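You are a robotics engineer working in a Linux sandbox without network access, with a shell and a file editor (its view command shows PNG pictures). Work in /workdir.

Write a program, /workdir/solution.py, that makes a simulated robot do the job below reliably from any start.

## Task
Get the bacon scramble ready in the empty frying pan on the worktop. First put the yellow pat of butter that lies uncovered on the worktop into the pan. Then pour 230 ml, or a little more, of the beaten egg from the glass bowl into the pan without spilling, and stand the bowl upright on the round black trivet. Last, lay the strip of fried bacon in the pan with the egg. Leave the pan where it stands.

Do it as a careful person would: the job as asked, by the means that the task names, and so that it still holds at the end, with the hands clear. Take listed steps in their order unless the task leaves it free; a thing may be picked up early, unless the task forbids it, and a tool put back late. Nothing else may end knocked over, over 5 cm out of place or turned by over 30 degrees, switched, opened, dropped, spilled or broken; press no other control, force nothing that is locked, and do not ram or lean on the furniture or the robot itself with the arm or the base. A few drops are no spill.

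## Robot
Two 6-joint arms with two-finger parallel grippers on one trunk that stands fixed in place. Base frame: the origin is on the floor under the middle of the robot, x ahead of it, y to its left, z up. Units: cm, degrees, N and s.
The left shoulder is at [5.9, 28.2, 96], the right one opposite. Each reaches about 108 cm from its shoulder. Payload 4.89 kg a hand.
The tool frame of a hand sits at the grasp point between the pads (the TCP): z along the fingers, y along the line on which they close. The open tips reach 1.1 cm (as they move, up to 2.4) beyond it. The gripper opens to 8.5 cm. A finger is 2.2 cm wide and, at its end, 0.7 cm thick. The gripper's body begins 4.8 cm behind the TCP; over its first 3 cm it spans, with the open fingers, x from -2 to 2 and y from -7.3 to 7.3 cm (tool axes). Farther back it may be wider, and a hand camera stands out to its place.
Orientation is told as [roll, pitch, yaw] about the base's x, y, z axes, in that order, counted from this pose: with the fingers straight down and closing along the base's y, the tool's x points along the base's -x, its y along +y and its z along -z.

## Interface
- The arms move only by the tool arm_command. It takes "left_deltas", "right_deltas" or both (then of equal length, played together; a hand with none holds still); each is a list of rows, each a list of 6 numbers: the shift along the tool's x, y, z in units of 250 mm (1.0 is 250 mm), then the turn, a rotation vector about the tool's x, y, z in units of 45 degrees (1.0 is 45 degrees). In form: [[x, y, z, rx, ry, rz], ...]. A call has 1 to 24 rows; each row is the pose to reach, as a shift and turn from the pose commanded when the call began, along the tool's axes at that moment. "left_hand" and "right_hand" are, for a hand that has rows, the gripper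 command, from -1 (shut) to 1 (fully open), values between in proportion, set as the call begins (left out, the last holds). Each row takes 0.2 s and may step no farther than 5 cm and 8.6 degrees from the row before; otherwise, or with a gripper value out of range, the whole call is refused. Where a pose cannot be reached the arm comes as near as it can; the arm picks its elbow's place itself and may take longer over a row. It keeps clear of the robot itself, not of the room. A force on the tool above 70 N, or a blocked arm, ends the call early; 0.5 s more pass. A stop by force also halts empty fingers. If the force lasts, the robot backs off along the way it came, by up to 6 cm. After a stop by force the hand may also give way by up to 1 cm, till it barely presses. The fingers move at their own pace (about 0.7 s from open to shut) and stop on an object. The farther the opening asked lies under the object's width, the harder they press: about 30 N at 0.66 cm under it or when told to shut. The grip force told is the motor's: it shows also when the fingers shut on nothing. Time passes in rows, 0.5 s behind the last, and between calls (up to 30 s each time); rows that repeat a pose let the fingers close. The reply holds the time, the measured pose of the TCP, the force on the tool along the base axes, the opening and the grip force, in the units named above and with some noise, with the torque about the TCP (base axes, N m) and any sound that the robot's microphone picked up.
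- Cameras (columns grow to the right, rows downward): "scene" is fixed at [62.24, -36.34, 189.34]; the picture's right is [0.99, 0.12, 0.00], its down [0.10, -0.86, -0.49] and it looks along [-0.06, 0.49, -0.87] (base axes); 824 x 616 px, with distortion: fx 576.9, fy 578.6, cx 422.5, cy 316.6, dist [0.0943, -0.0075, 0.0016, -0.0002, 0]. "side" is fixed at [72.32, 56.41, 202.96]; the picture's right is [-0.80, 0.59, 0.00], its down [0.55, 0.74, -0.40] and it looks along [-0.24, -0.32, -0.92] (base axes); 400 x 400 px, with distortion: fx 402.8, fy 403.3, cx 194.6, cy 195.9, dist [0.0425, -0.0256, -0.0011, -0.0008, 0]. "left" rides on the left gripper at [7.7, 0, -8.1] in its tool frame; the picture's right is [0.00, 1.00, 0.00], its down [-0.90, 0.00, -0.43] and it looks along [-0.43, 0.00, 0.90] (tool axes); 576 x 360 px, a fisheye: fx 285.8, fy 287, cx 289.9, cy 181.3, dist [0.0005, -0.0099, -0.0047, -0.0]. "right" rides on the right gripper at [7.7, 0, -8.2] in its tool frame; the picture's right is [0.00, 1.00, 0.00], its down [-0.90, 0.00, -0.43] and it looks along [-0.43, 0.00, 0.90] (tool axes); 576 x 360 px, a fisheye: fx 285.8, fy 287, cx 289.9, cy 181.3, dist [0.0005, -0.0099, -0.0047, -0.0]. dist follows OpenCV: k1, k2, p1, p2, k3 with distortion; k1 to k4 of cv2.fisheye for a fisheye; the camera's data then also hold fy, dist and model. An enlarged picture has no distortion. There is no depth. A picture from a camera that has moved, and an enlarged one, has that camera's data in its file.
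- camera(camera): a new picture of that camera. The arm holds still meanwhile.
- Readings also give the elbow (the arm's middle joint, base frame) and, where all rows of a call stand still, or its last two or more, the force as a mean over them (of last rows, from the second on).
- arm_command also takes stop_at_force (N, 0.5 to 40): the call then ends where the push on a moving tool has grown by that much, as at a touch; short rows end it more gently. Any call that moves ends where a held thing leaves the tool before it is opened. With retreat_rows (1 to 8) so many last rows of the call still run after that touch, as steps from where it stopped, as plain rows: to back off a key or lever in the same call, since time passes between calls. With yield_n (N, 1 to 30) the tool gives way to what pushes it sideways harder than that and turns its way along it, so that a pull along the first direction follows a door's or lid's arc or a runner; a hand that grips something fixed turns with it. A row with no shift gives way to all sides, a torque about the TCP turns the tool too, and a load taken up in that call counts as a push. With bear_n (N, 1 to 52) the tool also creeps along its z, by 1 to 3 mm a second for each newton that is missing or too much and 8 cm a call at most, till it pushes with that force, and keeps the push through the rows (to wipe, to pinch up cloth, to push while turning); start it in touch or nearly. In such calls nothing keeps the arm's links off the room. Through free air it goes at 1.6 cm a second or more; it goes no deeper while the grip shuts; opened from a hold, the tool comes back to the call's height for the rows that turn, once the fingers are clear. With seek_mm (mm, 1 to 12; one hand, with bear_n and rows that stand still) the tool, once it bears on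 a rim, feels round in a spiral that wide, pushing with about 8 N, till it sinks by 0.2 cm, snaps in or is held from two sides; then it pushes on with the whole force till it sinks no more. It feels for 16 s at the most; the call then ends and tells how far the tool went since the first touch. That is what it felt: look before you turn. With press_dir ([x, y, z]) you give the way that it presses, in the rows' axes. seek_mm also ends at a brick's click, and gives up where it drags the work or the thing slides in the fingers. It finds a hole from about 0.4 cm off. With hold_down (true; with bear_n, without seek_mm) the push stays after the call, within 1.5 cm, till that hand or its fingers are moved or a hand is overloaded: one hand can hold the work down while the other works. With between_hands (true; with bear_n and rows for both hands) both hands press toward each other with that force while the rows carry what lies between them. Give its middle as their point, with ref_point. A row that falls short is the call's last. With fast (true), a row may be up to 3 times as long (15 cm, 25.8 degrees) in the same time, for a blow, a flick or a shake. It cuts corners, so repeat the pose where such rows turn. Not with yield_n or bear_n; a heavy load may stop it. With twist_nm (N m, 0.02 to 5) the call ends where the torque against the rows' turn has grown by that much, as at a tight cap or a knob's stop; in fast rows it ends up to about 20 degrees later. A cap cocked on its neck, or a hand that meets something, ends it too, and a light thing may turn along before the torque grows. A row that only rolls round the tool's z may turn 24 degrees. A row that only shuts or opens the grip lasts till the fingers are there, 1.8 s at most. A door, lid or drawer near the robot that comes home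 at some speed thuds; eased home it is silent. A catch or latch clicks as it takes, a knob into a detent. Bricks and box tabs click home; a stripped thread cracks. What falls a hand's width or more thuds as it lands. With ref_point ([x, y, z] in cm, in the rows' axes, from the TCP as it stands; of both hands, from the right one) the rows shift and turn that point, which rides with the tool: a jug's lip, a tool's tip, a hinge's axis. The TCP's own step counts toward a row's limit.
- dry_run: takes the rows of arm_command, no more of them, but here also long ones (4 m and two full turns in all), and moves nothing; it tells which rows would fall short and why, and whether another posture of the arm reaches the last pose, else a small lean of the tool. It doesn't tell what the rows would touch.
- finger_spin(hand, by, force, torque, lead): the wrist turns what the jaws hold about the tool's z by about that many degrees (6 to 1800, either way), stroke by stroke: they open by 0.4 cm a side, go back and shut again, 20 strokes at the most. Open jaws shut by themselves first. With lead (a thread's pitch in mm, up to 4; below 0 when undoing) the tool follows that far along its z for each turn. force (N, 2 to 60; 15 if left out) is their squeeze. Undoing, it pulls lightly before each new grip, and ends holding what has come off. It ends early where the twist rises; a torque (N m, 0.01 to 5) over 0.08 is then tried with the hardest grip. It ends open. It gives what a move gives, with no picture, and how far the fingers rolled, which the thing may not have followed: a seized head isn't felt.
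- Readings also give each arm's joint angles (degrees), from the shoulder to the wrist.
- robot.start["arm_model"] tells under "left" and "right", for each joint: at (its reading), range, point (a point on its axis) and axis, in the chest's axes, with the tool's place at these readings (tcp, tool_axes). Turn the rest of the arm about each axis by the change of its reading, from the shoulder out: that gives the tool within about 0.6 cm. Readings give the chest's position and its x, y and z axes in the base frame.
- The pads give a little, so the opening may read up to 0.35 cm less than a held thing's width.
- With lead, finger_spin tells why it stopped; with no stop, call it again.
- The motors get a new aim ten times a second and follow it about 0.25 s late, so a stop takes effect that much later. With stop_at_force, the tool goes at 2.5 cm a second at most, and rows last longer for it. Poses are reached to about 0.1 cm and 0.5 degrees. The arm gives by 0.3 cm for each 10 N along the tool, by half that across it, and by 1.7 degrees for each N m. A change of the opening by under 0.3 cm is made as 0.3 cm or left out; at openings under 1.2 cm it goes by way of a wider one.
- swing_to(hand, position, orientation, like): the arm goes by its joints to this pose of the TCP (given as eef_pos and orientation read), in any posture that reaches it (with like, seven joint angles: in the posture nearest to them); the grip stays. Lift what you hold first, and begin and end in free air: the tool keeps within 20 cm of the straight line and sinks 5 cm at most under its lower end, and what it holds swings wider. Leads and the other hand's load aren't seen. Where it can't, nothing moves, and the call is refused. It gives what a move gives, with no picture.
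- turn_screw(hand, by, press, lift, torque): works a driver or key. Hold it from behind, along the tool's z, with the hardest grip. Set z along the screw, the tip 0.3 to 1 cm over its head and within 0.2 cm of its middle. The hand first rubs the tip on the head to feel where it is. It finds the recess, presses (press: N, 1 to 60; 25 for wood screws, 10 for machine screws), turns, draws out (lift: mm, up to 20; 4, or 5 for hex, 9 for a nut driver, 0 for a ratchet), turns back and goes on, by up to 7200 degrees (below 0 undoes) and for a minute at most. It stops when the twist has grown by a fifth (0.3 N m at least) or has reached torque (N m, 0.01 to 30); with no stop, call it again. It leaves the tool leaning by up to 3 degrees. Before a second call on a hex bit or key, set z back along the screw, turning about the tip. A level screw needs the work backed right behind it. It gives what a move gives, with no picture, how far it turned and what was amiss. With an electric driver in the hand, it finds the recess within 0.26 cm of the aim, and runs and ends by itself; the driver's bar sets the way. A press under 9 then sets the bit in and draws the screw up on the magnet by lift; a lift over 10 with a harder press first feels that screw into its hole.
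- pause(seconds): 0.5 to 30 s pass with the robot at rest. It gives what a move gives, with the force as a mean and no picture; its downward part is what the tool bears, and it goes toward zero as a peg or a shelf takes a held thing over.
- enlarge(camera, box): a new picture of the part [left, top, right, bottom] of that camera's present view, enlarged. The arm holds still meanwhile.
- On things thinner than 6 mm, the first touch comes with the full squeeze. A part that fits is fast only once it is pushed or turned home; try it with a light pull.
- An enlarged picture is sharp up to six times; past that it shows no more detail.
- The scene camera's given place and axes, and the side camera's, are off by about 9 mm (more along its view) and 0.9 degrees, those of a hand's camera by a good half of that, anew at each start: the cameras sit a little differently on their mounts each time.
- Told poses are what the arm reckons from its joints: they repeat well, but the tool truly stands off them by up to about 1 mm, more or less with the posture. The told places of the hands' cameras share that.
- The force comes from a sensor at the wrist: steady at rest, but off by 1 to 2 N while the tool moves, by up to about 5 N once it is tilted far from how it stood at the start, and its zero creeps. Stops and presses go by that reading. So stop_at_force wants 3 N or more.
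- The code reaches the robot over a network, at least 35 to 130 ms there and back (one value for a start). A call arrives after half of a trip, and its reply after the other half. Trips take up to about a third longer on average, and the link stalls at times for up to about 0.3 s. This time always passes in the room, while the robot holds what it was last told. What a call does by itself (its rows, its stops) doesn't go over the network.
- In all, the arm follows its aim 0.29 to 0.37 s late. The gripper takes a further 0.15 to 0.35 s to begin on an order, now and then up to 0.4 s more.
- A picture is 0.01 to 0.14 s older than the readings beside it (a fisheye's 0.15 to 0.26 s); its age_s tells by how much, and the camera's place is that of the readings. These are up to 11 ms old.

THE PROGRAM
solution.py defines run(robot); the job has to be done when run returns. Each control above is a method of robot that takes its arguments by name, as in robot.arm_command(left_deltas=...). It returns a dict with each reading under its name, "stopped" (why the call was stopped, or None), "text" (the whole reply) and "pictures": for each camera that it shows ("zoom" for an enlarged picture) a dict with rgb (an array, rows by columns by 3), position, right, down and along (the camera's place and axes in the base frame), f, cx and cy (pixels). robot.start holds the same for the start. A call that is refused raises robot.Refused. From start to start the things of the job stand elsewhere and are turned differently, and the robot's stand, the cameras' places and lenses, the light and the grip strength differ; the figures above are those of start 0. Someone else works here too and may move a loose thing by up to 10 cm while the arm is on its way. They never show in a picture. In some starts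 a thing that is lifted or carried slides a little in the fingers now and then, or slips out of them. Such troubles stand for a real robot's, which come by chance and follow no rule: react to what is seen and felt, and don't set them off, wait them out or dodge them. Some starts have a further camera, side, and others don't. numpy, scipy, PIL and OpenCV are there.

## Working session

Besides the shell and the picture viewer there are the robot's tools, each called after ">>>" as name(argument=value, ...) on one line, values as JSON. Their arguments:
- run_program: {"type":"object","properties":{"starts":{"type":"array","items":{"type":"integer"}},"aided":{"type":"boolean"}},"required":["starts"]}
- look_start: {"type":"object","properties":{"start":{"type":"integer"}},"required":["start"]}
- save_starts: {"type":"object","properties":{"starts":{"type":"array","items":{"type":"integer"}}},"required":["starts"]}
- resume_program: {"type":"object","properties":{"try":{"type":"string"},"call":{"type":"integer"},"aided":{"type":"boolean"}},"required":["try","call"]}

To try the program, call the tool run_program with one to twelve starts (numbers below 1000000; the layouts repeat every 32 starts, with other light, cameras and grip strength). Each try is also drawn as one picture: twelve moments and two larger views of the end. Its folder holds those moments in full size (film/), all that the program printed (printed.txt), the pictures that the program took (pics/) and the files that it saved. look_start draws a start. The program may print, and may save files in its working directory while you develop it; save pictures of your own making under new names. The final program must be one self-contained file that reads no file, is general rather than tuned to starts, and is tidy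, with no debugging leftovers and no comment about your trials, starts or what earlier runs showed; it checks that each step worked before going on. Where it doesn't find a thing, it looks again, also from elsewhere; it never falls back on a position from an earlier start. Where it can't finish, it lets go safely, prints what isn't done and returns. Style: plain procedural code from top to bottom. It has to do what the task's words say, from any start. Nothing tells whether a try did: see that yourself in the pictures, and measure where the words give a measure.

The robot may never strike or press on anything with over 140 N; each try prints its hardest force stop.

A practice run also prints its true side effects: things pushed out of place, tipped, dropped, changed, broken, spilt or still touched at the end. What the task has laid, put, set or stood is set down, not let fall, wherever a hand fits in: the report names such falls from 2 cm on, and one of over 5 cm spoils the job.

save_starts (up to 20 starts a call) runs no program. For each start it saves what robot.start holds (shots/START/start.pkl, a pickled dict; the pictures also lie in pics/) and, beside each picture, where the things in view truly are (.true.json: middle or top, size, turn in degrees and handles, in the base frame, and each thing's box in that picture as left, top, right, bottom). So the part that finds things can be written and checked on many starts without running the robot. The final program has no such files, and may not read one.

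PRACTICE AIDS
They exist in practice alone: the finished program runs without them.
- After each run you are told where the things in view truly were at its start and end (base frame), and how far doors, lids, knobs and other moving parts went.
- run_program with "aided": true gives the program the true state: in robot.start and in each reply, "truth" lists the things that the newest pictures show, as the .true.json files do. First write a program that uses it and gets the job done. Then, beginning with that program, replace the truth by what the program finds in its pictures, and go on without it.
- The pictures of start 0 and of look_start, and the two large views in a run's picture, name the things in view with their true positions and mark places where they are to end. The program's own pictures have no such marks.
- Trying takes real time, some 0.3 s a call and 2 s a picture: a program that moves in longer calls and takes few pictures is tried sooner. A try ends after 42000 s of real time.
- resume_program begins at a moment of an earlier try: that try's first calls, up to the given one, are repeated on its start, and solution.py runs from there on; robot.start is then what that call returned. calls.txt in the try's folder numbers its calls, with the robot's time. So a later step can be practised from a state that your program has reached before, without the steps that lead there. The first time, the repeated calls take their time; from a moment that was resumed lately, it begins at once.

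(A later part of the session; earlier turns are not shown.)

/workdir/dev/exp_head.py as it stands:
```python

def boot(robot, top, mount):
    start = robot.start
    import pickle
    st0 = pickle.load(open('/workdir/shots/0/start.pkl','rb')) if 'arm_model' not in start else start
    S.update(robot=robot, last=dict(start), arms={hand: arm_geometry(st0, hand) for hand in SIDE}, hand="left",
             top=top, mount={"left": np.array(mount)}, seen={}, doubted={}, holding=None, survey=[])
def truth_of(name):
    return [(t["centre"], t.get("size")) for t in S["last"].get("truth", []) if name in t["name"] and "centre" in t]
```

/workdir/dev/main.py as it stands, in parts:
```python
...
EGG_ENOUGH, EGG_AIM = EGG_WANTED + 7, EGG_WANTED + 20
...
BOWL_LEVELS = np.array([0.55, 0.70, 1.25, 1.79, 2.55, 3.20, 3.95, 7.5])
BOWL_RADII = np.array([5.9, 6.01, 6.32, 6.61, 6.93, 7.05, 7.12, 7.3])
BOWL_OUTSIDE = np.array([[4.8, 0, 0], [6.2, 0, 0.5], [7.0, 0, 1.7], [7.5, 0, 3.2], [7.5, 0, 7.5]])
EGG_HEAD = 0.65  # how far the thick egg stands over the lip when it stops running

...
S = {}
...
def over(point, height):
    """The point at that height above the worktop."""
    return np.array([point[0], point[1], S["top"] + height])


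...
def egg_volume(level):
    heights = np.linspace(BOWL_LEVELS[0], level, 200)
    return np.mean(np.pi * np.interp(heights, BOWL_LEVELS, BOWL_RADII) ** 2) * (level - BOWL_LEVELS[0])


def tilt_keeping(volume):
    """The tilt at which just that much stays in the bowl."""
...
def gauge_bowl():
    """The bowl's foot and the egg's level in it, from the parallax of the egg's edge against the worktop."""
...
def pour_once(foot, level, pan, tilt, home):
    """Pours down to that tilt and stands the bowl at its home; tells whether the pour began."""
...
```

```bash
cd /workdir; sed -n 420,800p dev/main.py
```

```text
# ---------------------------------------------------------------- spotting things in a picture

def chart(view, centre, half, step, height):
    """The picture as a map of one level above the worktop, in colours that make the worktop's grey 1."""
    grid = level_grid(centre, half, step, S["top"] + height)
    rgb = sample(view, view["rgb"], grid).astype(np.float32)
    light = rgb.mean(2)
    plain = (light > 25) & (np.ptp(rgb, axis=2) < 0.3 * light)
    return grid, rgb / (rgb[plain].mean(0) if plain.sum() > 100 else 100)


def edge_field(colour, step):
    """Edge directions as complex numbers of doubled angle, of length 1 at most."""
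    shade = blur(np.log(colour.mean(2) + 0.15), 0.1 / step)
    slope = (cv2.Sobel(shade, -1, 0, 1) + 1j * cv2.Sobel(shade, -1, 1, 0)) / (8 * step)
    return slope ** 2 / (np.abs(slope) ** 2 + 0.04)


def offsets_within(size, step):
    ticks = np.arange(-int(size / step), int(size / step) + 1) * step
    return ticks[:, None] + 1j * ticks


def disc_mean(image, step, radius):
    disc = np.abs(offsets_within(radius, step)) <= radius
    return signal.fftconvolve(image, disc / disc.sum(), "same")


def rim_score(field, step, name):
    """How well the edges follow this thing's rim, for each place of its middle."""
    inner, outer, _ = RIMS[name]
    offset = offsets_within(outer, step)
    band = (np.abs(offset) >= inner) & (np.abs(offset) <= outer)
    return signal.fftconvolve(field, band * np.exp(-2j * np.angle(offset)) / band.sum(), "same").real


def yellow_share(colour):
    return (colour[..., :2].min(2) - colour[..., 2]) / (colour.max(2) + 0.1)


def red_excess(colour):
    return colour[..., 0] - colour[..., 1] - 0.3 * np.maximum(colour[..., 1] - colour[..., 2], 0)


def peak(grid, score, angle=0.0):
    best = np.unravel_index(np.argmax(score), score.shape)
    return {"score": float(score[best]), "at": grid[best], "angle": float(np.broadcast_to(angle, score.shape)[best])}


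def best_blob(grid, mask, step, rate, weight=1.0):
    """The best patch by its rated shape and the weight at its middle; its angle is that of its shorter side."""
    found = {"score": 0.0, "at": grid[0, 0], "angle": 0.0}
    for outline in cv2.findContours(mask.astype(np.uint8), cv2.RETR_EXTERNAL, cv2.CHAIN_APPROX_NONE)[0]:
        area = cv2.contourArea(outline) * step ** 2
        if area > 4:
            (column, row), sides, angle = cv2.minAreaRect(outline)
            score = rate(area, min(sides) * step, max(sides) * step) * np.broadcast_to(weight, mask.shape)[int(row), int(column)]
            if score > found["score"]:
                found = {"score": float(score), "at": grid[0, 0] + [row * step, column * step, 0],
                         "angle": 90 * (sides[0] < sides[1]) - angle, "square": min(sides) > 0.75 * max(sides)}
    return found


def spot_pan(view, centre, half, step):
    """A wide ring with a smooth, dark or yellow inside."""
    grid, colour = chart(view, centre, half, step, PAN_HEIGHT)
    field = edge_field(colour, step)
    smooth = np.clip(2.0 - 3.0 * disc_mean(np.abs(field), step, PAN_RADIUS - 2), 0, 1)
    dark = np.clip(3.3 - 1.7 * disc_mean(colour[..., 2], step, PAN_RADIUS - 2), 0, 1)
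    return peak(grid, rim_score(field, step, "pan") * smooth * dark)


def spot_trivet(view, centre, half, step):
    """A ring with parallel bars in it."""
    grid, colour = chart(view, centre, half, step, TRIVET_HEIGHT)
    field = edge_field(colour, step)
    bars = np.abs(disc_mean(field, step, TRIVET_RADIUS - 1.5))
    return peak(grid, np.sqrt(np.maximum(rim_score(field, step, "trivet"), 0) * bars))


def spot_bowl(view, centre, half, step):
    """The round, deep yellow patch of the egg, far smaller than the pan."""
    grid, colour = chart(view, centre, half, step, 3.0)
    mask = ndimage.binary_opening(yellow_share(blur(colour, 0.2 / step)) > 0.45, iterations=int(0.9 / step))
    return best_blob(grid, mask, step, lambda area, short, long:
                     min(area / 100, 1, (210 / area) ** 3) * area / (np.pi / 4 * long ** 2))


def spot_butter(view, centre, half, step):
    """A small square, pale yellow or glaring white, on dull ground; once handled, it may also stand on its edge."""
    grid, colour = chart(view, centre, half, step, BUTTER[2])
    colour = blur(colour, 0.08 / step)
    red, green, blue = np.moveaxis(colour, 2, 0)
    yellow = (yellow_share(colour) > 0.1) & (red - green < green - blue) & (green > 0.8)
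    mask = ndimage.binary_opening(yellow | (colour.min(2) > 1.7), np.ones((3, 3)), iterations=max(1, int(0.3 / step)))
    buttery = np.clip(green - 1.1, 0, 1) * np.clip(1.5 - 2 * (red - green) / np.maximum(green - blue, 0.4), 0, 1)
    dull = np.abs(blur(green, 0.3 / step) - 0.85) < 0.55
    dull_around = (16 * disc_mean(dull, step, 4) - 9 * disc_mean(dull, step, 3)) / 7
    weight = ndimage.maximum_filter(blur(buttery, 0.25 / step), int(1.2 / step)) * np.clip(dull_around / 0.9, 0, 1)
    length = BUTTER[0] + 0.3
    widths = np.array([length, BUTTER[2] + 0.4, BUTTER[2] + 1.1] if "butter" in S["seen"] else [length])
    return best_blob(grid, mask, step, lambda area, short, long:
                     area / (short * long) * np.exp(-np.abs(np.log(short / widths)).min() - abs(np.log(long / length))), weight)


def spot_bacon(view, centre, half, step):
    """A red strip with nothing red round it; the angle is that of its waist."""
    grid, colour = chart(view, centre, half, step, BACON[2])
    redness = np.clip((red_excess(blur(colour, 0.1 / step)) - 0.05) / 0.12, 0, 1)
    scores, angles = [], np.arange(0, 180, 10)
    for angle in angles:
        offset = offsets_within(12, step) * np.exp(-1j * np.radians(angle))
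        along, across = np.abs(offset.real), np.abs(offset.imag)
        strip = (along < BACON[0] / 2 - 0.8) & (across < 1.1)
        around = ((along > BACON[0] / 2 + 0.7) | (across > 2.3)) & (along < BACON[0] / 2 + 3) & (across < 4.5)
        scores.append(signal.fftconvolve(redness, strip / strip.sum() - 2.5 * around / around.sum(), "same"))
    found = peak(grid, np.max(scores, 0), angles[np.argmax(scores, 0)])
    for span in (BACON[0], BACON[0], 2.0):
        points = (grid[redness > 0.5] - found["at"]) @ turn(UP * found["angle"])
        points = points[(np.abs(points[:, 0]) < BACON[0] / 2 + 2) & (np.abs(points[:, 1]) < 2.6)]
        waist = points[np.abs(points[:, 0]) < 2.0]
        if found["score"] > 0.3 and len(waist) > 10:
            middle = [np.percentile(points[:, 0], [1, 99]).mean(), np.percentile(waist[:, 1], [3, 97]).mean(), 0]
            found["at"] = found["at"] + turn(UP * found["angle"]) @ middle
            found["angle"] += np.degrees(np.arctan(np.polyfit(*points[np.abs(points[:, 0]) < span, :2].T, 1)[0]))
    return found


# How each thing is spotted, the score that counts as sure, and the camera's height and yaws for a close look.
THINGS = {"pan": (spot_pan, 0.35, 30, (0,)), "trivet": (spot_trivet, 0.27, 28, (0,)), "bowl": (spot_bowl, 0.7, 24, (-150, 0)),
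          "butter": (spot_butter, 0.55, 24, (0,)), "bacon": (spot_bacon, 0.6, 24, (0,))}


def hints(name):
    """Places worth a close look: where the thing was last, then what new views of the worktop round there suggest."""
    known = [S["seen"][name]["at"]] if name in S["seen"] else []
    region = (known[0], 32) if known else (WORKTOP_MIDDLE, WORKTOP_HALF)

    def suggested(views):
        found = [THINGS[name][0](view, *region, 0.25) for view in views]
        return [f["at"] for f in sorted(found, key=lambda f: -f["score"]) if f["score"] > THINGS[name][1] / 2]

    yield from known or suggested(S["survey"])[:2]
    for x, y, yaw in ((48, 5, 0), (50, 35, 20), (46, -25, -20), (56, 15, -40), (44, -5, 30)):
        use("left" if y > -20 else "right")
        rise()
        hand_view = look_from(camera_pose(over((x, y), 38), yaw, 0), opening=0.5)
        yield from suggested([hand_view, call("camera", camera="scene")["pictures"]["scene"]])


def search(name, places):
    """Where the thing is now, from a close look down at it; None if it shows round none of these places."""
    spot, sure, height, yaws = THINGS[name]
    for place in places:
        for glance in range(3):
            for view in look_down_at(place, height + 2 * glance, [heading(120 * glance) * 3 * min(glance, 1)], yaws):
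                found = spot(view, place, 24, 0.125)
                centred = apart(found["at"], place) < 3.5
                if found["score"] > sure and centred:
                    S["seen"][name] = found
                    return found
                if found["score"] > sure / 2:
                    place = found["at"]
    return None


def find(name):
    found = search(name, hints(name))
    if found is None:
        raise RuntimeError(f"the {name} can't be found")
    return found


def doubted_before(name):
    """A doubt counts once for each place and load, as a close look from above has settled it by the second time."""
    place, earlier = S["seen"][name]["at"], S["doubted"].get((name, S["holding"]))
    S["doubted"][name, S["holding"]] = place
    return earlier is not None and apart(earlier, place) < 0.6


def still_there(name, leeway):
    """Whether the thing that the hand is about to take shows where it was found."""
    spot, sure = THINGS[name][:2]
    view, place = look(), S["seen"][name]["at"]
    found = spot(view, place, 18, 0.125)
    shift = apart(on_level(view, rays_to(view, found["at"][None]), place[2])[0], place)
    return (found["score"] > sure / 3 and shift < leeway) or doubted_before(name)


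def rim_in_place(name):
    """Whether the rim of the pan or trivet shows where it should, beside what the hand holds."""
    view, place, step = look(), S["seen"][name]["at"], 0.125
    clear = np.zeros(view["rgb"].shape[:2], np.float32)
    clear[6:-6, 6:-6] = 1
    if S["holding"] == "bowl":
        outline = np.concatenate([ring([0, 0, z], r + 0.4, np.arange(0, 360, 10))[:, 0] for r, _, z in BOWL_OUTSIDE])
        cv2.fillConvexPoly(clear, cv2.convexHull(project(view, placed(held_bowl(), outline)).astype(np.int32)), 0)
    grid, colour = chart(view, place, 26, step, RIMS[name][2])
    score = rim_score(edge_field(colour, step) * sample(view, clear, grid), step, name)
    distance = np.linalg.norm(grid[..., :2] - place[:2], axis=2)
    return score[distance < 1.2].max() > max(0.07, 0.8 * score[distance < 12].max()) or doubted_before(name)


def free_spot():
    """The middle of the widest patch of bare worktop between the arms, or None if it is too small."""
    step, middle = 0.2, over((54, 0), 0)
    for view in look_down_at(middle, 38):
        grid, colour = chart(view, middle, (18, 24), step, 0)
        field = edge_field(colour, step)
        rough = blur(np.abs(field), 0.7 / step)
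        lined = np.abs(disc_mean(field, step, 1.5))
        tinted = np.ptp(blur(colour, 0.4 / step), axis=2)
        room = ndimage.distance_transform_edt(np.pad((rough > 0.5 * np.median(rough)) & (lined < 0.45) & (tinted < 0.2), 1))
        found = peak(grid, room[1:-1, 1:-1] * step)
        if found["score"] > 8.5:
            return found["at"]
    return None


# ---------------------------------------------------------------- room for the hand

def obstacles(but):
    """The other things as upright cylinders: middle, radius and the height of the top."""
    cylinders = []
    for name, thing in S["seen"].items():
        if name == but:
            continue
        if name == "bacon":
            cylinders += [(thing["at"] + heading(thing["angle"]) * s, BACON[1] / 2, S["top"] + BACON[2]) for s in range(-6, 7, 2)]
        elif name == "pan" and but == "bowl" and apart(S["seen"]["bowl"]["at"], thing["at"]) < PAN_RADIUS / 2:
            cylinders += [(thing["at"] + heading(a) * (PAN_RADIUS - 0.8), 0.8, S["top"] + PAN_HEIGHT) for a in range(0, 360, 6)]
        elif name == "bowl":
            cylinders.append((thing["at"], BOWL_RADIUS, foot_of_bowl(thing["at"])[2] + BOWL_HEIGHT))
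        else:
            radius, height = {"pan": (PAN_RADIUS, PAN_HEIGHT), "trivet": (TRIVET_RADIUS, TRIVET_HEIGHT), "butter": (2.2, BUTTER[2])}[name]
            cylinders.append((thing["at"], radius, S["top"] + height))
    return cylinders


def clearance(frame, opening, cylinders):
    """The least gap, up to 3, between these cylinders and the fingers, gripper body and camera at that pose."""
    parts = ((0, 1.1, opening / 2 + 0.8, -2.4), (0, 2.0, opening / 2 + 2.6, 1.2), (0, 2.0, 6.9, 4.2), (7.7, 2.5, 2.5, 5.0))
    gaps = [3.0]
    for middle, radius, top in cylinders:
        x, y, _ = (np.append(middle[:2], frame[2, 3]) - frame[:3, 3]) @ frame[:3, :3]
        gaps += [np.hypot(max(abs(x - ahead) - half_x, 0), max(abs(y) - half_y, 0)) - radius
                 for ahead, half_x, half_y, height in parts if frame[2, 3] + height < top]
    return min(gaps)


def height_to_pass(start, goal, reach, but):
    """The height above the worktop of the tallest thing within that reach of the straight way."""
    way = np.linspace(start[:2], goal[:2], 40)
    return max([top - S["top"] for middle, radius, top in obstacles(but)
                if np.linalg.norm(way - middle[:2], axis=1).min() < radius + reach] + [0.0])


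# ---------------------------------------------------------------- butter and bacon

SOFT_WIDTHS = {"butter": (3.42, 2.9), "bacon": (3.2, 2.3)}  # the openings between which each is felt for
SOFT_OPENING, SOFT_SQUEEZE = 4.7, 1.9


def soft_grasps(thing, cylinders):
    """Reachable poses for the left hand to take the thing, the roomiest first."""
    yaws = [wrap(thing["angle"] + extra) for extra in range(0, 360, 90 if thing.get("square") else 180)]
    frames = [down_pose(over(thing["at"], 2.5), yaw) for yaw in sorted(yaws, key=abs) if abs(yaw) < 140]
    frames = [frame for frame in frames if reachable("left", [frame, shifted(frame, UP * 11)])]
    return sorted(frames, key=lambda frame: -min(clearance(frame, SOFT_OPENING, cylinders), 1.5))


def squeeze():
    return call("pause", seconds=0.5)[S["hand"] + "_finger_force"]


def pinch_gently(name):
    """Narrows the fingers step by step till they just hold. Each step starts wider, as small changes are left out."""
    for opening in np.arange(*SOFT_WIDTHS[name], -0.03):
        set_fingers(opening + 0.36)
        set_fingers(opening)
        if squeeze() > SOFT_SQUEEZE - 1.0 and np.mean([squeeze() for _ in range(3)]) > SOFT_SQUEEZE:
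            return True
    return False


def note_height(name, thing):
    """Corrects the place of a thing that may lie on top of another, by the parallax of two views."""
    views = look_down_at(thing["at"], 26, [heading(thing["angle"]) * step for step in (-5, 5)])
    spotted = [THINGS[name][0](view, thing["at"], 16, 0.125) for view in views]
    if views and min(found["score"] for found in spotted) > THINGS[name][1] / 2:
        first, second = (np.concatenate([on_level(view, rays_to(view, found["at"][None]), S["top"] + height)
                                         for height in np.arange(0, 10, 0.1)]) for view, found in zip(views, spotted))
        place = (first + second)[np.argmin(np.linalg.norm(first - second, axis=1))] / 2
        if place[2] > thing["at"][2] + 1.0:
            thing["at"] = place


def drag_away(thing, neighbour, distance):
    """Draws a thing away from its neighbour, with the shut fingertips leaning lightly on its top."""
    away = heading(bearing(thing["at"] - neighbour[0]))
    raised = thing["at"][2] > S["top"] + 1.5
    touch = thing["at"] + away * (0 if raised else np.clip(neighbour[1] + 0.8 - apart(thing["at"], neighbour[0]), 0.2, 1.1))
    for aside in (0, 20, -20, 40, -40):
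        frame = down_pose(touch, wrap(bearing(away) + aside), 35)
        frame = shifted(frame, frame[:3, :3] @ [1.1, 0, -2.4])
        back = shifted(frame, -9 * frame[:3, 2])
        if reachable("left", [frame, shifted(back, UP * 5), shifted(frame, away * distance)]):
            if travel(shifted(back, UP * 5), 0) and move(back, pace=1.5):
                idle = call("pause", seconds=1.0)["left_wrist_force"][2]
                touched = not move(shifted(frame, UP * 0.8), pace=0.3, stop_at_force=3)
                if touched or not move(shifted(frame, -UP * 0.8), pace=0.04, stop_at_force=3):
                    move(shifted(tool(), away * distance), pace=0.4, bear_n=max(idle + 2.5, 1), press_dir=(-UP @ frame[:3, :3]).tolist())
                move(shifted(tool(), -4 * frame[:3, 2]), pace=0.4)
            rise()
            return


def take_soft(name, thing):
    """Takes hold of the thing on the worktop; gives how far its underside is below the TCP, or None if that failed."""
    cylinders = obstacles(name)
    frames = soft_grasps(thing, cylinders)
    if not frames:
        raise RuntimeError(f"the {name} is out of reach")
    frame = frames[0]
    use("left")
    room, nearest = min((clearance(frame, SOFT_OPENING, [cylinder]), index) for index, cylinder in enumerate(cylinders))
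    if room < 0.2:
        note_height(name, thing)
        drag_away(thing, cylinders[nearest], 2.5 - room)
        return None
    if not (travel(shifted(frame, UP * 11), SOFT_OPENING) and move(shifted(frame, UP * 4), pace=2.0) and still_there(name, 0.8)):
        return None
    move(shifted(frame, UP * 1.0), pace=1.0)
    if not feel_down(2.2) or tool()[2, 3] > frame[2, 3] + 0.1:
        return None
    surface = tool()[2, 3] - 2.1
    move(pose([frame[0, 3], frame[1, 3], surface + 2.35], frame[:3, :3]), pace=0.2)
    if not pinch_gently(name):
        set_fingers(SOFT_OPENING)
        return None
    S["holding"] = name
    return tool()[2, 3] - surface


def let_go(opening):
    """Opens and rises, slowly at first, so that what clings to a finger comes off at no height."""
    set_fingers(opening)
    S["holding"] = None
    move(shifted(tool(), UP * 3.0), pace=0.4)
    rise()


def bacon_in_fingers():
    view = look()
    strip = placed(tool(), level_grid((3, 0), (1.5, 0.7), 0.1, 2.0))
    colour = sample(view, view["rgb"], strip).astype(np.float32)
    return np.mean(red_excess(colour) > 0.12 * colour[..., 0] + 2) > 0.3


def lay_in_pan(name, thing, goal):
    """Lays the thing with its underside at the goal, or back if the pan has been moved; tells whether it got there."""
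    hang = take_soft(name, thing)
    if hang is None:
        return False
    origin, end = tool(), down_pose(goal + UP * hang)
    height = height_to_pass(thing["at"], goal, 9.5 if name == "bacon" else 4.5, name) + 1.5 + hang
    lifted, across = (pose(over(frame[:3, 3], height), frame[:3, :3]) for frame in (origin, end))
    arrived = move(lifted, pace=1.0) and move(across, pace=2.0)
    if "left the tool" not in (S["last"]["stopped"] or ""):
        arrived = arrived and rim_in_place("pan")
        if not arrived:
            move(lifted, pace=2.0)
        if move(shifted(end if arrived else origin, UP * 1.0), pace=1.0):
            feel_down(1.0)
    arrived = arrived and (name != "bacon" or bacon_in_fingers())
    thing["at"] = over(tool()[:3, 3], 1.0)
    let_go(SOFT_OPENING)
    return arrived


def put_butter_in_pan():
```

```bash
cd /workdir; sed -n 800,1150p dev/main.py
```

```text
def put_butter_in_pan():
    for name in ("bowl", "trivet", "bacon"):
        find(name)
    for attempt in range(8):
        pan, butter = find("pan")["at"], find("butter")
        if apart(butter["at"], pan) < PAN_RADIUS - 2:
            S["butter_aside"] = S["seen"].pop("butter")["at"][1] - pan[1]
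            return
        if attempt < 7:
            lay_in_pan("butter", butter, over(pan + heading(90) * 5.0, PAN_FLOOR + 0.1))
    raise RuntimeError("the butter didn't get into the pan")


def lay_bacon_in_pan():
    """The bacon sinks out of sight in the egg, so it is checked in the fingers before and after they open."""
    aside = np.clip(S["butter_aside"] - np.copysign(7.5, S["butter_aside"]), -4.5, 4.5)
    origin = S["seen"]["bacon"]["at"]
    for _ in range(7):
        pan, last = find("pan")["at"], S["seen"]["bacon"]["at"]
        bacon = search("bacon", [last, (last + origin) / 2]) if apart(last, pan) < PAN_RADIUS else find("bacon")
        if bacon is None:
            print("The bacon left the fingers over the pan and shows nowhere round it.")
            return
        if apart(bacon["at"], pan) < PAN_RADIUS - 2:
            note_height("bacon", bacon)
            if bacon["at"][2] < pan[2] - 1.0:
                return
        if lay_in_pan("bacon", bacon, over(pan + heading(90) * aside, PAN_FLOOR + 1.1)):
            move(shifted(tool(), heading(90) * -np.copysign(5, aside)))
            if bacon_in_fingers():
                raise RuntimeError("the bacon clings to the fingers")
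            return
    raise RuntimeError("the bacon didn't get into the pan")


# ---------------------------------------------------------------- the egg in the bowl

def egg_volume(level):
    heights = np.linspace(BOWL_LEVELS[0], level, 200)
    return np.mean(np.pi * np.interp(heights, BOWL_LEVELS, BOWL_RADII) ** 2) * (level - BOWL_LEVELS[0])


def tilt_keeping(volume):
    """The tilt at which just that much stays in the bowl."""
    tilts = np.radians(np.arange(78.0, 14.0, -1))[:, None]
    heights = np.arange(BOWL_LEVELS[0], BOWL_HEIGHT, 0.01)
    radii = np.interp(heights, BOWL_LEVELS, BOWL_RADII)
    shore = np.clip(((heights - BOWL_HEIGHT) / np.tan(tilts) + BOWL_RADII[-1] - EGG_HEAD / np.sin(tilts)) / radii, -1, 1)
    kept = (radii ** 2 * (np.arccos(shore) - shore * np.sqrt(1 - shore ** 2))).sum(1) * 0.01
    return float(np.degrees(np.interp(volume, kept, tilts[:, 0])))


def egg_edge(view, centre, radius, span):
    """Rays to the edge of the egg's surface, sought within that span of a circle."""
    lines = ring(centre, radius + np.linspace(-span - 0.4, span + 0.4, int(100 * span) + 41), np.arange(0, 360, 2))
    rgb = view["rgb"].astype(np.float32)
    yellow = sample(view, rgb[..., :2].mean(2) - rgb[..., 2], lines)
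    inside = sample(view, np.ones(rgb.shape[:2], np.float32), lines).min(1) > 0.99
    found = []
    for line, values in zip(lines[inside], yellow[inside]):
        inner = np.median(values[:20])
        first = np.argmax(values < 0.3 * inner)
        if inner > 40 and 20 <= first <= len(values) - 12:
            middle = (np.median(values[first - 14:first - 7]) + np.median(values[first + 5:first + 12])) / 2
            k = first + 4 - np.argmax(values[first + 4::-1] > middle)
            if values[k] > middle >= values[k + 1]:
                found.append(line[k] + (line[k + 1] - line[k]) * (values[k] - middle) / (values[k] - values[k + 1]))
    return rays_to(view, np.array(found).reshape(-1, 3))


def foot_of_bowl(place):
    supports = (("trivet", TRIVET_RADIUS, TRIVET_HEIGHT), ("pan", PAN_RADIUS, PAN_FLOOR))
    return over(place, sum(height for name, radius, height in supports
                           if name in S["seen"] and apart(place, S["seen"][name]["at"]) < radius))


def gauge_bowl():
    """The bowl's foot and the egg's level in it, from the parallax of the egg's edge against the worktop."""
    for attempt in range(4):
        place = find("bowl")["at"]
        offsets = [heading(angle + 20 * attempt) * 7 for angle in (60, -60, 180)]
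        views = look_down_at(place, THINGS["bowl"][2], offsets, THINGS["bowl"][3])
        if not views:
            break
        views = aligned(views, place)
        disc = np.append(place, 6.8)
        for span in (1.6, 0.5, 0.3):
            edges = [(view, egg_edge(view, disc[:3], disc[3], span)) for view in views]
            if min(len(edge) for _, edge in edges) < 70:
                break
            fit = robust_fit(lambda d: np.concatenate([np.linalg.norm(on_level(view, edge, d[2]) - d[:3], axis=1) - d[3]
                                                       for view, edge in edges]), disc, 0.02)
            disc = fit.x
        else:
            foot = foot_of_bowl(disc)
            level = disc[2] - foot[2]
            if np.median(np.abs(fit.fun)) < 0.05 and abs(disc[3] - np.interp(level, BOWL_LEVELS, BOWL_RADII)) < 0.15:
                S["seen"]["bowl"]["at"] = disc[:3]
                return foot, level
    raise RuntimeError("the egg's level in the bowl can't be measured")


# ---------------------------------------------------------------- handling the bowl

BOWL_OPENING, BOWL_WALL = 4.0, 0.4
BOWL_LOW, BOWL_HIGH = 1.3, 8.0  # the foot's heights: close over what is under it, and over all that lies about


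def bowl_pose(foot, lip, tilt=0.0):
    """The bowl's frame: its x points to the pouring lip, opposite the fingers."""
    return pose(foot, turn(UP * lip) @ turn([0, tilt, 0]))


def held_bowl():
    return tool() @ np.linalg.inv(S["grip"])


def rim_grip(slide=0.0, sag=0.0):
    """The tool in the bowl's frame: astride the wall, as deep as that is straight, unless the bowl has slid or sagged."""
    height = 4.9 + slide
    grip = pose([-6.7 - 0.095 * height, 0, height], turn([0, -5.5, 0]) @ turn(UP * 90) @ DOWN)
    pivot = placed(grip, [0, 0, 1.2])
    return pose(pivot, turn([0, -sag, 0])) @ shifted(grip, -pivot)


def pouring_pose(pan, lip, tilt):
    """The bowl's frame with the lip over the pan's middle; it sinks a little once it is tilted."""
    outline = placed(bowl_pose([0, 0, 0], lip, tilt), BOWL_OUTSIDE)
    lowest = over(pan + heading(lip) * 1.5, PAN_HEIGHT + np.interp(tilt, [0, 20], [2.2, 1.3]))
    return bowl_pose(lowest - [outline[-1, 0], outline[-1, 1], outline[:, 2].min()], lip, tilt)


def standing_poses(foot, lip):
    return [bowl_pose(foot, lip), bowl_pose(over(foot, BOWL_HIGH), lip)]


def way_to_pan(foot, take, pan, lip):
    """The bowl's poses from its place to the pouring pose: as low as may be up to the pan, then over the rim."""
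    end = pouring_pose(pan, lip, 0)
    way = np.linspace(foot, end[:3, 3], 80)
    beside = way[max(np.argmax([apart(point, pan) < PAN_RADIUS + BOWL_RADIUS + 2.5 for point in way]) - 1, 0)]
    low = height_to_pass(foot, beside, BOWL_RADIUS, "bowl") + BOWL_LOW
    return [bowl_pose(point, take) for point in (over(foot, low), over(beside, low), np.append(beside[:2], end[2, 3]))] + [end]


def plan_carry(foot, goal_poses):
    """A hand, with lip headings for taking the bowl and for the goal, or None if neither hand reaches both."""
    grip = rim_grip()
    for hand, liked in (("left", -70), ("right", 0)):
        lips = sorted(range(-120, 61, 10), key=lambda lip: abs(lip - liked))
        takes = [lip for lip in lips if reachable(hand, np.array(standing_poses(foot, lip)) @ grip)
                 and clearance(bowl_pose(foot, lip) @ grip, BOWL_OPENING, obstacles("bowl")) > 0.7]
        ends = [lip for lip in lips if reachable(hand, np.array(goal_poses(lip)) @ grip)]
        if takes and ends:
            return hand, takes[0], ends[0]
    return None


def rim_drop():
    """How far the glass's dark rim shows below where the present grip should have it."""
    view = look()
    shade = blur(np.log(view["rgb"].mean(2, dtype=np.float32) + 10), 1.0)
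    bowl = held_bowl()
    drops, best = np.arange(-1.0, 3.5, 0.05), (0.0, 0.0)
    for drop in drops:
        for aside in (-0.2, 0, 0.2):
            rim = placed(bowl, ring([0, aside, 7.3 - drop], 7.5, np.arange(-160, -39, 2.5))[:, 0])
            sideways = np.cross(np.gradient(rim, axis=0), rim - view["position"])
            sideways /= np.linalg.norm(sideways, axis=1, keepdims=True)
            band = sample(view, shade, rim[:, None] + sideways[:, None] * np.array([-0.32, -0.09, 0, 0.09, 0.32])[:, None])
            best = max(best, (np.mean(np.tanh(np.minimum(band[:, 0], band[:, 4]) - band[:, 1:4].mean(1))), drop))
    return best[1] if best[0] > 0.12 else 0.0


def note_slide():
    """Follows the bowl's sliding in the fingers, and its sagging, which wedges them apart, so that later poses allow for it."""
    wedged = reading("grip_width") - BOWL_WALL
    S["sag"] = min(np.degrees(wedged / 2.4), 20) if wedged > 0.27 else 0.0
    S["grip"] = rim_grip(S["slid"], S["sag"])
    drop = rim_drop() - S["rim_zero"]
    if abs(drop) > 0.4:
        S["slid"] += drop
        S["grip"] = rim_grip(S["slid"], S["sag"])


def firmly_held(leeway):
    return S["slid"] < leeway and not S["sag"]


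def still_held():
    """Whether the bowl is in the fingers; keeps track of where it is, or was lost."""
    if S["holding"]:
        S["seen"]["bowl"]["at"] = held_bowl()[:3, 3]
    if reading("grip_width") < 0.12:
        S["holding"] = None
    return S["holding"] is not None


def carry(bowls, pace=2.0):
    """Takes the held bowl through these poses; tells whether it got there in the fingers."""
    for bowl in bowls:
        arrived = still_held() and move(bowl @ S["grip"], pace)
        if still_held():
            note_slide()
        if not (arrived and still_held()):
            return False
    return True


def take_bowl(hand, foot, lip, bound_for=None):
    """Pinches the bowl's wall, unless it or the thing that it is bound for has been moved; tells whether it is held."""
    use(hand)
    S.update(grip=rim_grip(), slid=0.0, sag=0.0, bowl_from=foot)
    frame = bowl_pose(foot, lip) @ S["grip"]
    ready = travel(pose(over(frame[:3, 3], 15), frame[:3, :3]), BOWL_OPENING)
    ready = ready and move(shifted(frame, UP * (BOWL_HEIGHT + 3.4 - S["grip"][2, 3])), pace=2.0)
    ready = ready and still_there("bowl", 1.8) and (bound_for is None or rim_in_place(bound_for))
    if not (ready and move(frame, pace=0.5, stop_at_force=8)):
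        return False
    set_fingers(0)
    S["rim_zero"] = np.clip(rim_drop(), -0.3, 0.3)
    if not 0.25 < reading("grip_width") < 0.9:
        set_fingers(BOWL_OPENING)
        return False
    S["holding"] = "bowl"
    return True


def stand_bowl(foot, lip):
    """Lowers the held bowl till the support takes its weight, and lets go."""
    carry([bowl_pose(foot + UP * BOWL_LOW, lip)], pace=1.0)
    if still_held():
        feel_down(4.0)
    let_go(BOWL_OPENING)


def tilt_bowl(pan, lip, first, last, rows):
    return follow([pouring_pose(pan, lip, tilt) @ S["grip"] for tilt in np.linspace(first, last, rows + 1)[1:]])


def pour_once(foot, level, pan, tilt, home):
    """Pours down to that tilt and stands the bowl at its home; tells whether the pour began."""
    plan = plan_carry(foot, lambda lip: [pouring_pose(pan, lip, t) for t in np.linspace(0, tilt, 6)])
    if plan is None:
        raise RuntimeError("no hand reaches both the bowl and the pan")
    hand, take, lip = plan
    way, back = way_to_pan(foot, take, pan, lip), way_to_pan(home, take, pan, lip)[2::-1]
    ready = take_bowl(hand, foot, take, bound_for="pan") and carry(way[:2], pace=1.2) and firmly_held(0.9)
    if not ready:
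        back = back[2:]
    ready = ready and carry(way[2:]) and firmly_held(1.7) and rim_in_place("pan")
    if ready:
        brim = min(tilt_keeping(egg_volume(level)) - 8, tilt - 5)
        if tilt_bowl(pan, lip, 0, brim, int(brim / 2.5) + 2) and tilt_bowl(pan, lip, brim, tilt, 24):
            call("pause", seconds=4)
        reached = np.degrees(np.arccos(min(held_bowl()[2, 2], 1)))
        if still_held():
            note_slide()
            tilt_bowl(pan, lip, reached, 0, 20)
            note_slide()
    carry(back)
    stand_bowl(home, take)
    return ready


def pour_egg():
    """Pours to the tilt that leaves the right rest, measures the rest, and tops up where it falls short."""
    foot, level = gauge_bowl()
    home, poured, extra = foot, 0.0, 0.0
    for _ in range(8):
        pan, before = find("pan")["at"], egg_volume(level)
        if apart(foot, pan) > PAN_RADIUS:
            home = foot
        tilt = min(tilt_keeping(before + poured - EGG_AIM) + extra, 78)
        began = pour_once(foot, level, pan, tilt, home)
        foot, level = gauge_bowl()
        gone = before - egg_volume(level)
        if began:
            poured += gone
            extra = min(tilt - tilt_keeping(egg_volume(level)), 6)
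            print(f"Egg poured: {poured:.0f} ml")
        elif gone > 12:
            print(f"About {gone:.0f} ml of egg got spilled.")
        if poured >= EGG_ENOUGH:
            return
    raise RuntimeError("too little egg got into the pan")


def carry_bowl_to(foot, goal, onto=None):
    """Stands the bowl at the goal, or back if what it goes onto has been moved; False if no hand reaches."""
    plan = plan_carry(foot, lambda lip: standing_poses(goal, lip))
    if plan is None:
        return False
    hand, take, lip = plan
    way = [bowl_pose(over(foot + share * (goal - foot), BOWL_HIGH), take + share * (lip - take)) for share in (0, 0.5, 1)]
    held = take_bowl(hand, foot, take) and carry(way[:1], pace=1.0) and firmly_held(1.7)
    if held and carry(way[1:]) and (onto is None or rim_in_place(onto)):
        stand_bowl(goal, lip)
    else:
        carry(way[:1])
        stand_bowl(foot, take)
    return True


def stand_bowl_on_trivet():
    for attempt in range(7):
        if apart(S["seen"]["bowl"]["at"], S["seen"]["trivet"]["at"]) > TRIVET_RADIUS:
            find("trivet")
        trivet = over(S["seen"]["trivet"]["at"], TRIVET_HEIGHT)
        if apart(find("bowl")["at"], trivet) < 2.5:
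            return
        if attempt == 6:
            break
        foot = gauge_bowl()[0]
        if not carry_bowl_to(foot, trivet, onto="trivet"):
            halfway = free_spot()
            if halfway is None or not carry_bowl_to(foot, halfway):
                break
    raise RuntimeError("the bowl didn't get onto the trivet")


# ---------------------------------------------------------------- the job

def put_down_safely():
    """Sets down whatever is still held, the bowl upright and where it was taken from."""
    if S["holding"] == "bowl":
        bowl = held_bowl()
        lip = bearing(bowl[:3, 1]) - 90
        carry([bowl_pose(over(place, BOWL_HIGH), lip) for place in (bowl[:3, 3], S["bowl_from"])], pace=1.5)
    if S["holding"]:
        feel_down(9.0)
        let_go(SOFT_OPENING)


def run(robot):
    start = robot.start
    S.update(robot=robot, last=dict(start), arms={hand: arm_geometry(start, hand) for hand in SIDE}, hand="right",
             top=91.0, mount={}, seen={}, doubted={}, holding=None, survey=[start["pictures"][camera] for camera in ("scene", "left", "right")])
    steps = [("put the butter in the pan", put_butter_in_pan), ("pour the egg", pour_egg),
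             ("stand the bowl on the trivet", stand_bowl_on_trivet), ("lay the bacon in the pan", lay_bacon_in_pan)]
    try:
        use("left")
        while steps:
            steps[0][1]()
            print("Done:", steps.pop(0)[0])
    except Exception as trouble:
        print(f"Stopped, as {trouble}. Not done:", "; ".join(text for text, _ in steps))
        put_down_safely()
    park()
```

```bash
cd /workdir; cat /tmp/e.py; cat dev/mk.py; cat dev/hook.py; cat dev/sm.sh; ls; ls tries 2>/dev/null | tail -30
```

```text
def run(robot):
    global rim_in_place
    boot(robot, TOP_, MOUNT_)
    S["seen"].update(trivet={"at":over((46.1,-30.1),1.8)}, bowl={"at":over((73,15),3)}, pan={"at":over((63,40),4.8)})
    rim_in_place=lambda n: True
    foot,level=gauge_bowl(); v0=egg_volume(level)
    pour_once(foot,level,over((57,4),4.8),tilt_keeping(v0-EGG_AIM),foot)
    try:
        foot,l1=gauge_bowl(); print("by camera %.0f -> %.0f = %.0f ml"%(v0,egg_volume(l1),v0-egg_volume(l1)))
    except RuntimeError as e: print(v0,e)
# mk.py RUN : builds solution.py = main + exp_head + /tmp/e.py (TOP, MOUNT filled from the run's trace) + hook
import re,sys
l=open(f'/workdir/runs/{sys.argv[1]}/trace.txt').readline(); m=re.search(r'\[(.*)\] (\S+)',l)
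e=open('/tmp/e.py').read().replace('TOP_',m[2]).replace('MOUNT_',str([float(x) for x in m[1].split()]))
open('/workdir/solution.py','w').write(open('/workdir/dev/main.py').read()+open('/workdir/dev/exp_head.py').read()+e+open('/workdir/dev/hook.py').read())


# ================================================================ development hook
import pickle as _pk, traceback as _tb
_LOG = []
def _tr(name):
    for t in S["last"].get("truth", []):
        if name in t["name"] and "top" not in t and ("pan" not in name): return np.array(t["centre"])
        if name == "pan" and t["name"] == "pan": return np.array(t["top"])
def _p(*a):
    _LOG.append("%.0f " % S["last"]["time_s"] + " ".join(np.array2string(np.asarray(x), precision=2, suppress_small=True) if isinstance(x, (float, np.ndarray, np.floating)) else str(x) for x in a))
def _wrapf(name, fmt):
    f = globals()[name]
    def g(*a, **k):
        r = f(*a, **k)
        try: fmt(r, *a, **k)
        except Exception as e: _p("fmt", name, e)
        return r
    globals()[name] = g
def _err(name, at):
    t = _tr(name)
    return "" if t is None else np.asarray(at)[:2] - t[:2]
_VIEWS = []
_wrapf("look", lambda r: _VIEWS.append(({k: v for k, v in r.items()}, [f.name for f in _tb.extract_stack()[-8:-2] if f.name not in ("g", "<listcomp>", "<lambda>")], tool(), S.get("grip"), S["last"].get("truth"), {n: t["at"].copy() for n, t in S["seen"].items()}, S["top"], S["last"]["time_s"])))
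_wrapf("calibrate", lambda r: _p("calib", S["hand"], S["mount"][S["hand"]], S["top"]))
_wrapf("bacon_in_fingers", lambda r: _p("in fingers", r, "#%d" % (len(_VIEWS) - 1)))
_wrapf("search", lambda r, n, pl: _p("NOTFOUND", n) if r is None else _p("find", n, r["at"][:2], "s", r["score"], "a", round(r["angle"]), "err", _err(n, r["at"]), "#%d" % (len(_VIEWS) - 1)))
_wrapf("still_there", lambda r, n, l: _p("there", n, r, "#%d" % (len(_VIEWS) - 1)))
_wrapf("doubted_before", lambda r, n: _p("DOUBT", n, r, "#%d" % (len(_VIEWS) - 1)))
_wrapf("note_height", lambda r, n, t: _p("DRAG height", t["at"]))
_wrapf("drag_away", lambda r, t, n, d: _p("DRAG", t["at"], d))
_wrapf("rim_in_place", lambda r, n: _p("under", n, r, "#%d" % (len(_VIEWS) - 1)))
_wrapf("gauge_bowl", lambda r: _p("gauge", r[0], r[1], round(egg_volume(r[1])), "err", _err("bowl", r[0])))
_wrapf("pinch_gently", lambda r, n: _p("pinch", n, r, reading("grip_width"), reading("finger_force")))
_wrapf("feel_down", lambda r, *a, **k: _p("feel", r, tool()[2, 3], reading("wrist_force")[2]))
_wrapf("plan_carry", lambda r, *a: _p("plan", r))
_wrapf("pour_once", lambda r, f, l, p, t, h: _p("poured", r, "tilt", t))
_wrapf("free_spot", lambda r: _p("free", r))
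def _slide(r):
    t = _tr("bowl"); B = tool() @ np.linalg.inv(S["grip"])
    if (S["slid"], S["sag"]) != S.get("_was", (0, 0)) or (t is not None and abs((B[:3, :3].T @ (t - B[:3, 3]))[2] - 3.75) > 0.35):
        S["_was"] = (S["slid"], S["sag"]); _p("slid", S["slid"], S["sag"], "resid", "" if t is None else B[:3, :3].T @ (t - B[:3, 3]) - [0, 0, 3.75], "#%d" % (len(_VIEWS) - 1))
_wrapf("note_slide", _slide)
def _fol(r, frames, opening=None, **k):
    e = np.linalg.norm(tool()[:3, 3] - frames[-1][:3, 3])
    if (not r and "stop_at_force" not in k) or (r and e > 0.6) or (not r and "left the tool" in S["last"]["stopped"]): _p("STOP", S["holding"], str(S["last"]["stopped"])[:60], tool()[:3, 3], "off", e, "w", reading("grip_width"))
_wrapf("follow", _fol)
_run = run
def run(robot):
    try:
        _run(robot)
    finally:
        open("trace.txt", "w").write("\n".join(_LOG) + "\n")
        for v in _VIEWS: v[0]["rgb"] = cv2.imencode(".png", v[0]["rgb"])[1]
        _pk.dump(_VIEWS, open("views.pkl", "wb"))
#!/bin/bash
# one-line digest of each run folder's trace
for d in /workdir/runs/$1*; do echo -n "$(basename $d): "; grep "STOP\|DOUBT\|DRAG\|slid\|under.*False\|pinch\|plan\|poured\|NOTF\|fingers\|free\|fmt\|moved_by .* \([3-9]\|inf\|[0-9][0-9]\)\|moved_by b[au].* [12]\.\|feel False 9[6-9]" $d/trace.txt | sed 's/stopped in row//; s/(left hand)://; s/the held thing //; s/resid.*#/#/; s/  */ /g' | cut -c1-75 | awk '{printf "%s; ", $0} END{print ""}'; done
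dev
pics
runs
shots
solution.py
start0
```

```bash
cd /workdir; ls runs | tail -60 | tr '\n' ' '; echo; for d in runs/*/; do if [ -f $d/trace.txt ]; then g=$(grep -m1 " gauge" $d/trace.txt | cut -c1-90); [ -n "$g" ] && echo "$(basename $d) $g"; fi; done | awk '{print}' | tail -50; cat dev/exp_head.py
```

```text
012_start2 013_start0 014_start0 015_start10 015_start12 015_start13 015_start14 015_start17 015_start2 015_start5 015_start9 016_start12 017_start12 018_start12 019_start12 020_start9 021_start16 021_start18 021_start19 021_start20 021_start21 021_start22 021_start23 021_start25 021_start26 021_start27 021_start28 021_start30 022_start18 023_start18 024_start28 025_start28 026_start28 027_start28 028_start28 029_start16 029_start18 029_start28 029_start3 029_start30 029_start31 030_start30 031_start4 031_start6 032_start100 032_start101 032_start102 032_start103 032_start104 032_start105 032_start106 032_start107 032_start108 032_start109 032_start110 032_start111 033_start18 034_start18 035_start18 036_start18 
008_start0 171 gauge [78.02  9.98 90.87] 3.26 372 err [ 0.02 -0.02]
009_start15 178 gauge [77.92  9.96 91.05] 3.41 396 err [-0.08 -0.04]
009_start24 176 gauge [85.98 15.72 91.06] 3.31 380 err [-0.02 -0.08]
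009_start29 157 gauge [77.9   9.81 91.02] 4.01 491 err [-0.1  -0.19]
009_start5 182 gauge [79.52 14.78 90.93] 3.92 476 err [ 0.02 -0.02]
010_start1 160 gauge [74.83 12.2  90.95] 3.46 403 err 
010_start2 172 gauge [73.01  4.99 91.06] 4.03 494 err 
010_start3 154 gauge [83.37 17.07 90.98] 3.97 484 err 
010_start4 186 gauge [77.99  4.9  91.01] 3.87 468 err 
010_start7 161 gauge [77.93  4.87 90.86] 3.43 398 err 
010_start8 185 gauge [75.41  9.07 90.94] 3.54 415 err 
011_start0 164 gauge [78.   10.01 90.92] 3.26 372 err 
011_start1 162 gauge [74.83 12.2  90.98] 3.46 403 err 
011_start3 218 gauge [83.37 17.07 90.98] 3.97 484 err 
011_start7 156 gauge [77.95  4.89 90.86] 3.43 399 err 
015_start10 176 gauge [72.39 12.7  90.98] 3.75 450 err 
015_start12 165 gauge [76.55 16.02 90.94] 3.63 430 err 
015_start13 156 gauge [78.04 14.92 90.98] 3.7 442 err 
015_start14 142 gauge [75.93 12.68 90.98] 3.42 397 err 
015_start17 160 gauge [74.   16.67 91.04] 3.39 393 err 
015_start2 168 gauge [73.02  5.01 90.93] 4.03 494 err 
015_start5 177 gauge [79.52 14.76 91.07] 3.92 476 err 
015_start9 148 gauge [70.93 17.15 90.95] 3.41 396 err 
021_start18 138 gauge [72.95 14.92 91.04] 3.73 446 err 
021_start19 189 gauge [67.56  7.94 91.02] 3.88 470 err 
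021_start20 156 gauge [85.76 26.17 90.96] 3.92 476 err 
021_start21 164 gauge [72.95  4.83 90.87] 3.38 391 err 
021_start22 191 gauge [78.05 10.06 90.94] 4.03 494 err 
021_start23 144 gauge [77.94  9.93 91.2 ] 3.82 460 err 
021_start25 198 gauge [73.2   7.01 90.93] 3.39 393 err 
021_start26 147 gauge [72.35 17.35 90.87] 3.64 432 err 
021_start27 208 gauge [77.99 10.02 90.96] 3.6 426 err 
021_start28 165 gauge [73.02 14.91 90.92] 3.33 383 err 
021_start30 157 gauge [72.96  9.96 90.93] 3.52 413 err 
024_start28 222 gauge [63.75 37.7  91.32] 3.36 387 err 
029_start16 157 gauge [77.93  5.05 91.03] 3.37 389 err 
029_start18 149 gauge [72.97 14.94 90.98] 3.74 447 err 
029_start28 160 gauge [73.03 14.93 90.87] 3.33 384 err 
029_start3 152 gauge [83.4  17.06 91.  ] 3.97 484 err 
029_start30 160 gauge [72.95  9.97 90.96] 3.52 413 err 
029_start31 156 gauge [71.98 13.01 90.99] 3.24 369 err 
031_start4 345 gauge [77.99  4.9  91.13] 3.87 468 err 
031_start6 274 gauge [78.05  9.83 91.1 ] 3.24 369 err 
033_start18 149 gauge [72.96 14.95 90.98] 3.74 447 err 
034_start18 149 gauge [72.96 14.96 90.98] 3.73 446 err 
035_start18 149 gauge [72.96 14.96 90.98] 3.73 446 err 
036_start18 149 gauge [72.96 14.95 90.98] 3.74 447 err 

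def boot(robot, top, mount):
    start = robot.start
    import pickle
    st0 = pickle.load(open('/workdir/shots/0/start.pkl','rb')) if 'arm_model' not in start else start
    S.update(robot=robot, last=dict(start), arms={hand: arm_geometry(st0, hand) for hand in SIDE}, hand="left",
             top=top, mount={"left": np.array(mount)}, seen={}, doubted={}, holding=None, survey=[])
def truth_of(name):
    return [(t["centre"], t.get("size")) for t in S["last"].get("truth", []) if name in t["name"] and "centre" in t]
```

```bash
cd /workdir; cp dev/main.py dev/main_v4.py; cat > /tmp/ed.py <<'EOF'
p='/workdir/dev/main.py'
s=open(p).read()
def rep(a,b):
    global s
    assert s.count(a)==1,(s.count(a),a)
    s=s.replace(a,b)
rep('''EGG_HEAD = 0.65 ''','''BOWL_CAPACITY = 0.94  # ml of egg for each cubic cm within those radii
EGG_HEAD = 0.65 ''')
rep('''    return np.mean(np.pi * np.interp(heights, BOWL_LEVELS, BOWL_RADII) ** 2) * (level - BOWL_LEVELS[0])''',
'''    return BOWL_CAPACITY * np.mean(np.pi * np.interp(heights, BOWL_LEVELS, BOWL_RADII) ** 2) * (level - BOWL_LEVELS[0])''')
rep('''    kept = (radii ** 2 * (np.arccos(shore)''','''    kept = BOWL_CAPACITY * (radii ** 2 * (np.arccos(shore)''')
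open(p,'w').write(s)
EOF
python3 /tmp/ed.py; cd dev; python3 -c "
import main as m
for v in (347,380,420,465): print(v, m.tilt_keeping(v-250), m.tilt_keeping(v-237))
print(m.egg_volume(3.24), m.egg_volume(4.03))
"; for s in 31 3 16; do grep "find" ../runs/029_start$s/trace.txt | head -5 | cut -c1-60; grep -n "plan\|gauge" ../runs/029_start$s/trace.txt | head -3; done; grep -n "" ../runs/029_start18/calls.txt | sed -n 74,82p | cut -c1-150
```

```text
347 63.66004618951778 61.401227934186444
380 58.2473353214948 56.37770347509768
420 52.8647068339582 51.33135815714909
465 47.90538627662518 46.64321864502245
346.61022774108716 463.8299755234303
40 find bowl [71.83 13.12] s 0.93 a -1 err  #4
49 find trivet [ 43.12 -14.12] s 0.42 a 0 err  #5
53 find bacon [46.63  8.45] s 0.96 a 30 err  #6
58 find pan [62.12 37.88] s 0.74 a 0 err  #7
63 find butter [48.06  0.06] s 0.89 a -90 err  #8
15:156 gauge [71.98 13.01 90.99] 3.24 369 err 
17:166 plan ('left', -70, -70)
24:251 gauge [72.05 12.97 90.99] 1.52 117 err 
41 find bowl [83.24 16.99] s 0.98 a -3 err  #4
53 find trivet [ 58.12 -21.38] s 0.35 a 0 err  #5
59 find bacon [46.67 35.88] s 0.99 a 86 err  #6
63 find pan [68. 40.] s 0.72 a 0 err  #7
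68 find butter [57.98  4.97] s 0.83 a -86 err  #8
15:152 gauge [83.4  17.06 91.  ] 3.97 484 err 
17:162 plan ('left', -70, -70)
23:213 gauge [83.46 17.05 91.  ] 3.96 483 err 
40 find bowl [77.88  5.  ] s 0.97 a 0 err  #4
51 find trivet [ 51.12 -19.5 ] s 0.45 a 0 err  #5
56 find bacon [46.5   9.08] s 0.96 a 59 err  #6
61 find pan [71.62 35.88] s 0.74 a 0 err  #7
66 find butter [58.09 -4.96] s 0.85 a -84 err  #8
15:157 gauge [77.93  5.05 91.03] 3.37 389 err 
17:167 plan ('left', -70, -70)
23:252 gauge [77.86  5.   91.03] 1.65 134 err 
74:74 128.9 s camera
75:75 130.5 s arm_command
76:76 131.6 s pause
77:77 131.7 s camera
78:78 135.7 s arm_command
79:79 139.6 s arm_command
80:80 140.7 s pause
81:81 140.8 s camera
82:82 142.3 s arm_command
```

```bash
cd /workdir; for s in 31 3; do sed -n 9,15p runs/029_start$s/trace.txt | cut -c1-70; awk '$2>128 && $2<146' runs/029_start$s/calls.txt | tr '\n' ';'; echo; done
cat > /tmp/e.py <<'EOF'
def run(robot):
    global rim_in_place
    boot(robot, TOP_, MOUNT_)
    S["seen"].update(trivet={"at":over((43.1,-14.1),1.8)}, bowl={"at":over((72,13),3)}, pan={"at":over((62,38),4.8)})
    rim_in_place=lambda n: True
    foot,level=gauge_bowl(); v0=egg_volume(level)
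    pour_once(foot,level,over((61,-3),4.8),tilt_keeping(v0-EGG_AIM),foot)
    try:
        foot,l1=gauge_bowl(); print("by camera %.0f -> %.0f = %.0f ml"%(v0,egg_volume(l1),v0-egg_volume(l1)))
    except RuntimeError as e: print(v0,e)
EOF
python3 dev/mk.py 029_start31
```

```text
115 pinch butter True 3.32 2.3
124 under pan True #10
128 feel False 93.82 0.3
136 find pan [62.12 37.88] s 0.73 a 0 err  #11
138 find butter [62.05 42.81] s 0.88 a 6 err  #12
147 find bowl [71.71 13.18] s 0.92 a -11 err  #13
156 gauge [71.98 13.01 90.99] 3.24 369 err 
81 129.0 s arm_command;82 131.3 s arm_command;83 132.9 s arm_command;84 134.4 s arm_command;85 135.5 s pause;86 135.6 s camera;87 137.1 s arm_command;88 138.2 s pause;89 138.3 s camera;90 142.3 s arm_command;
111 pinch butter True 3.11 3.
119 under pan True #10
123 feel False 93.81 -0.5
132 find pan [68. 40.] s 0.72 a 0 err  #11
134 find butter [68.01 42.82] s 0.79 a -79 err  #12
144 find bowl [83.15 17.09] s 0.94 a -16 err  #13
152 gauge [83.4  17.06 91.  ] 3.97 484 err 
71 128.8 s arm_command;72 130.4 s arm_command;73 131.5 s pause;74 131.6 s camera;75 133.2 s arm_command;76 134.3 s pause;77 134.4 s camera;78 138.4 s arm_command;79 142.4 s arm_command;80 143.5 s pause;81 143.6 s camera;82 145.2 s arm_command;
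```

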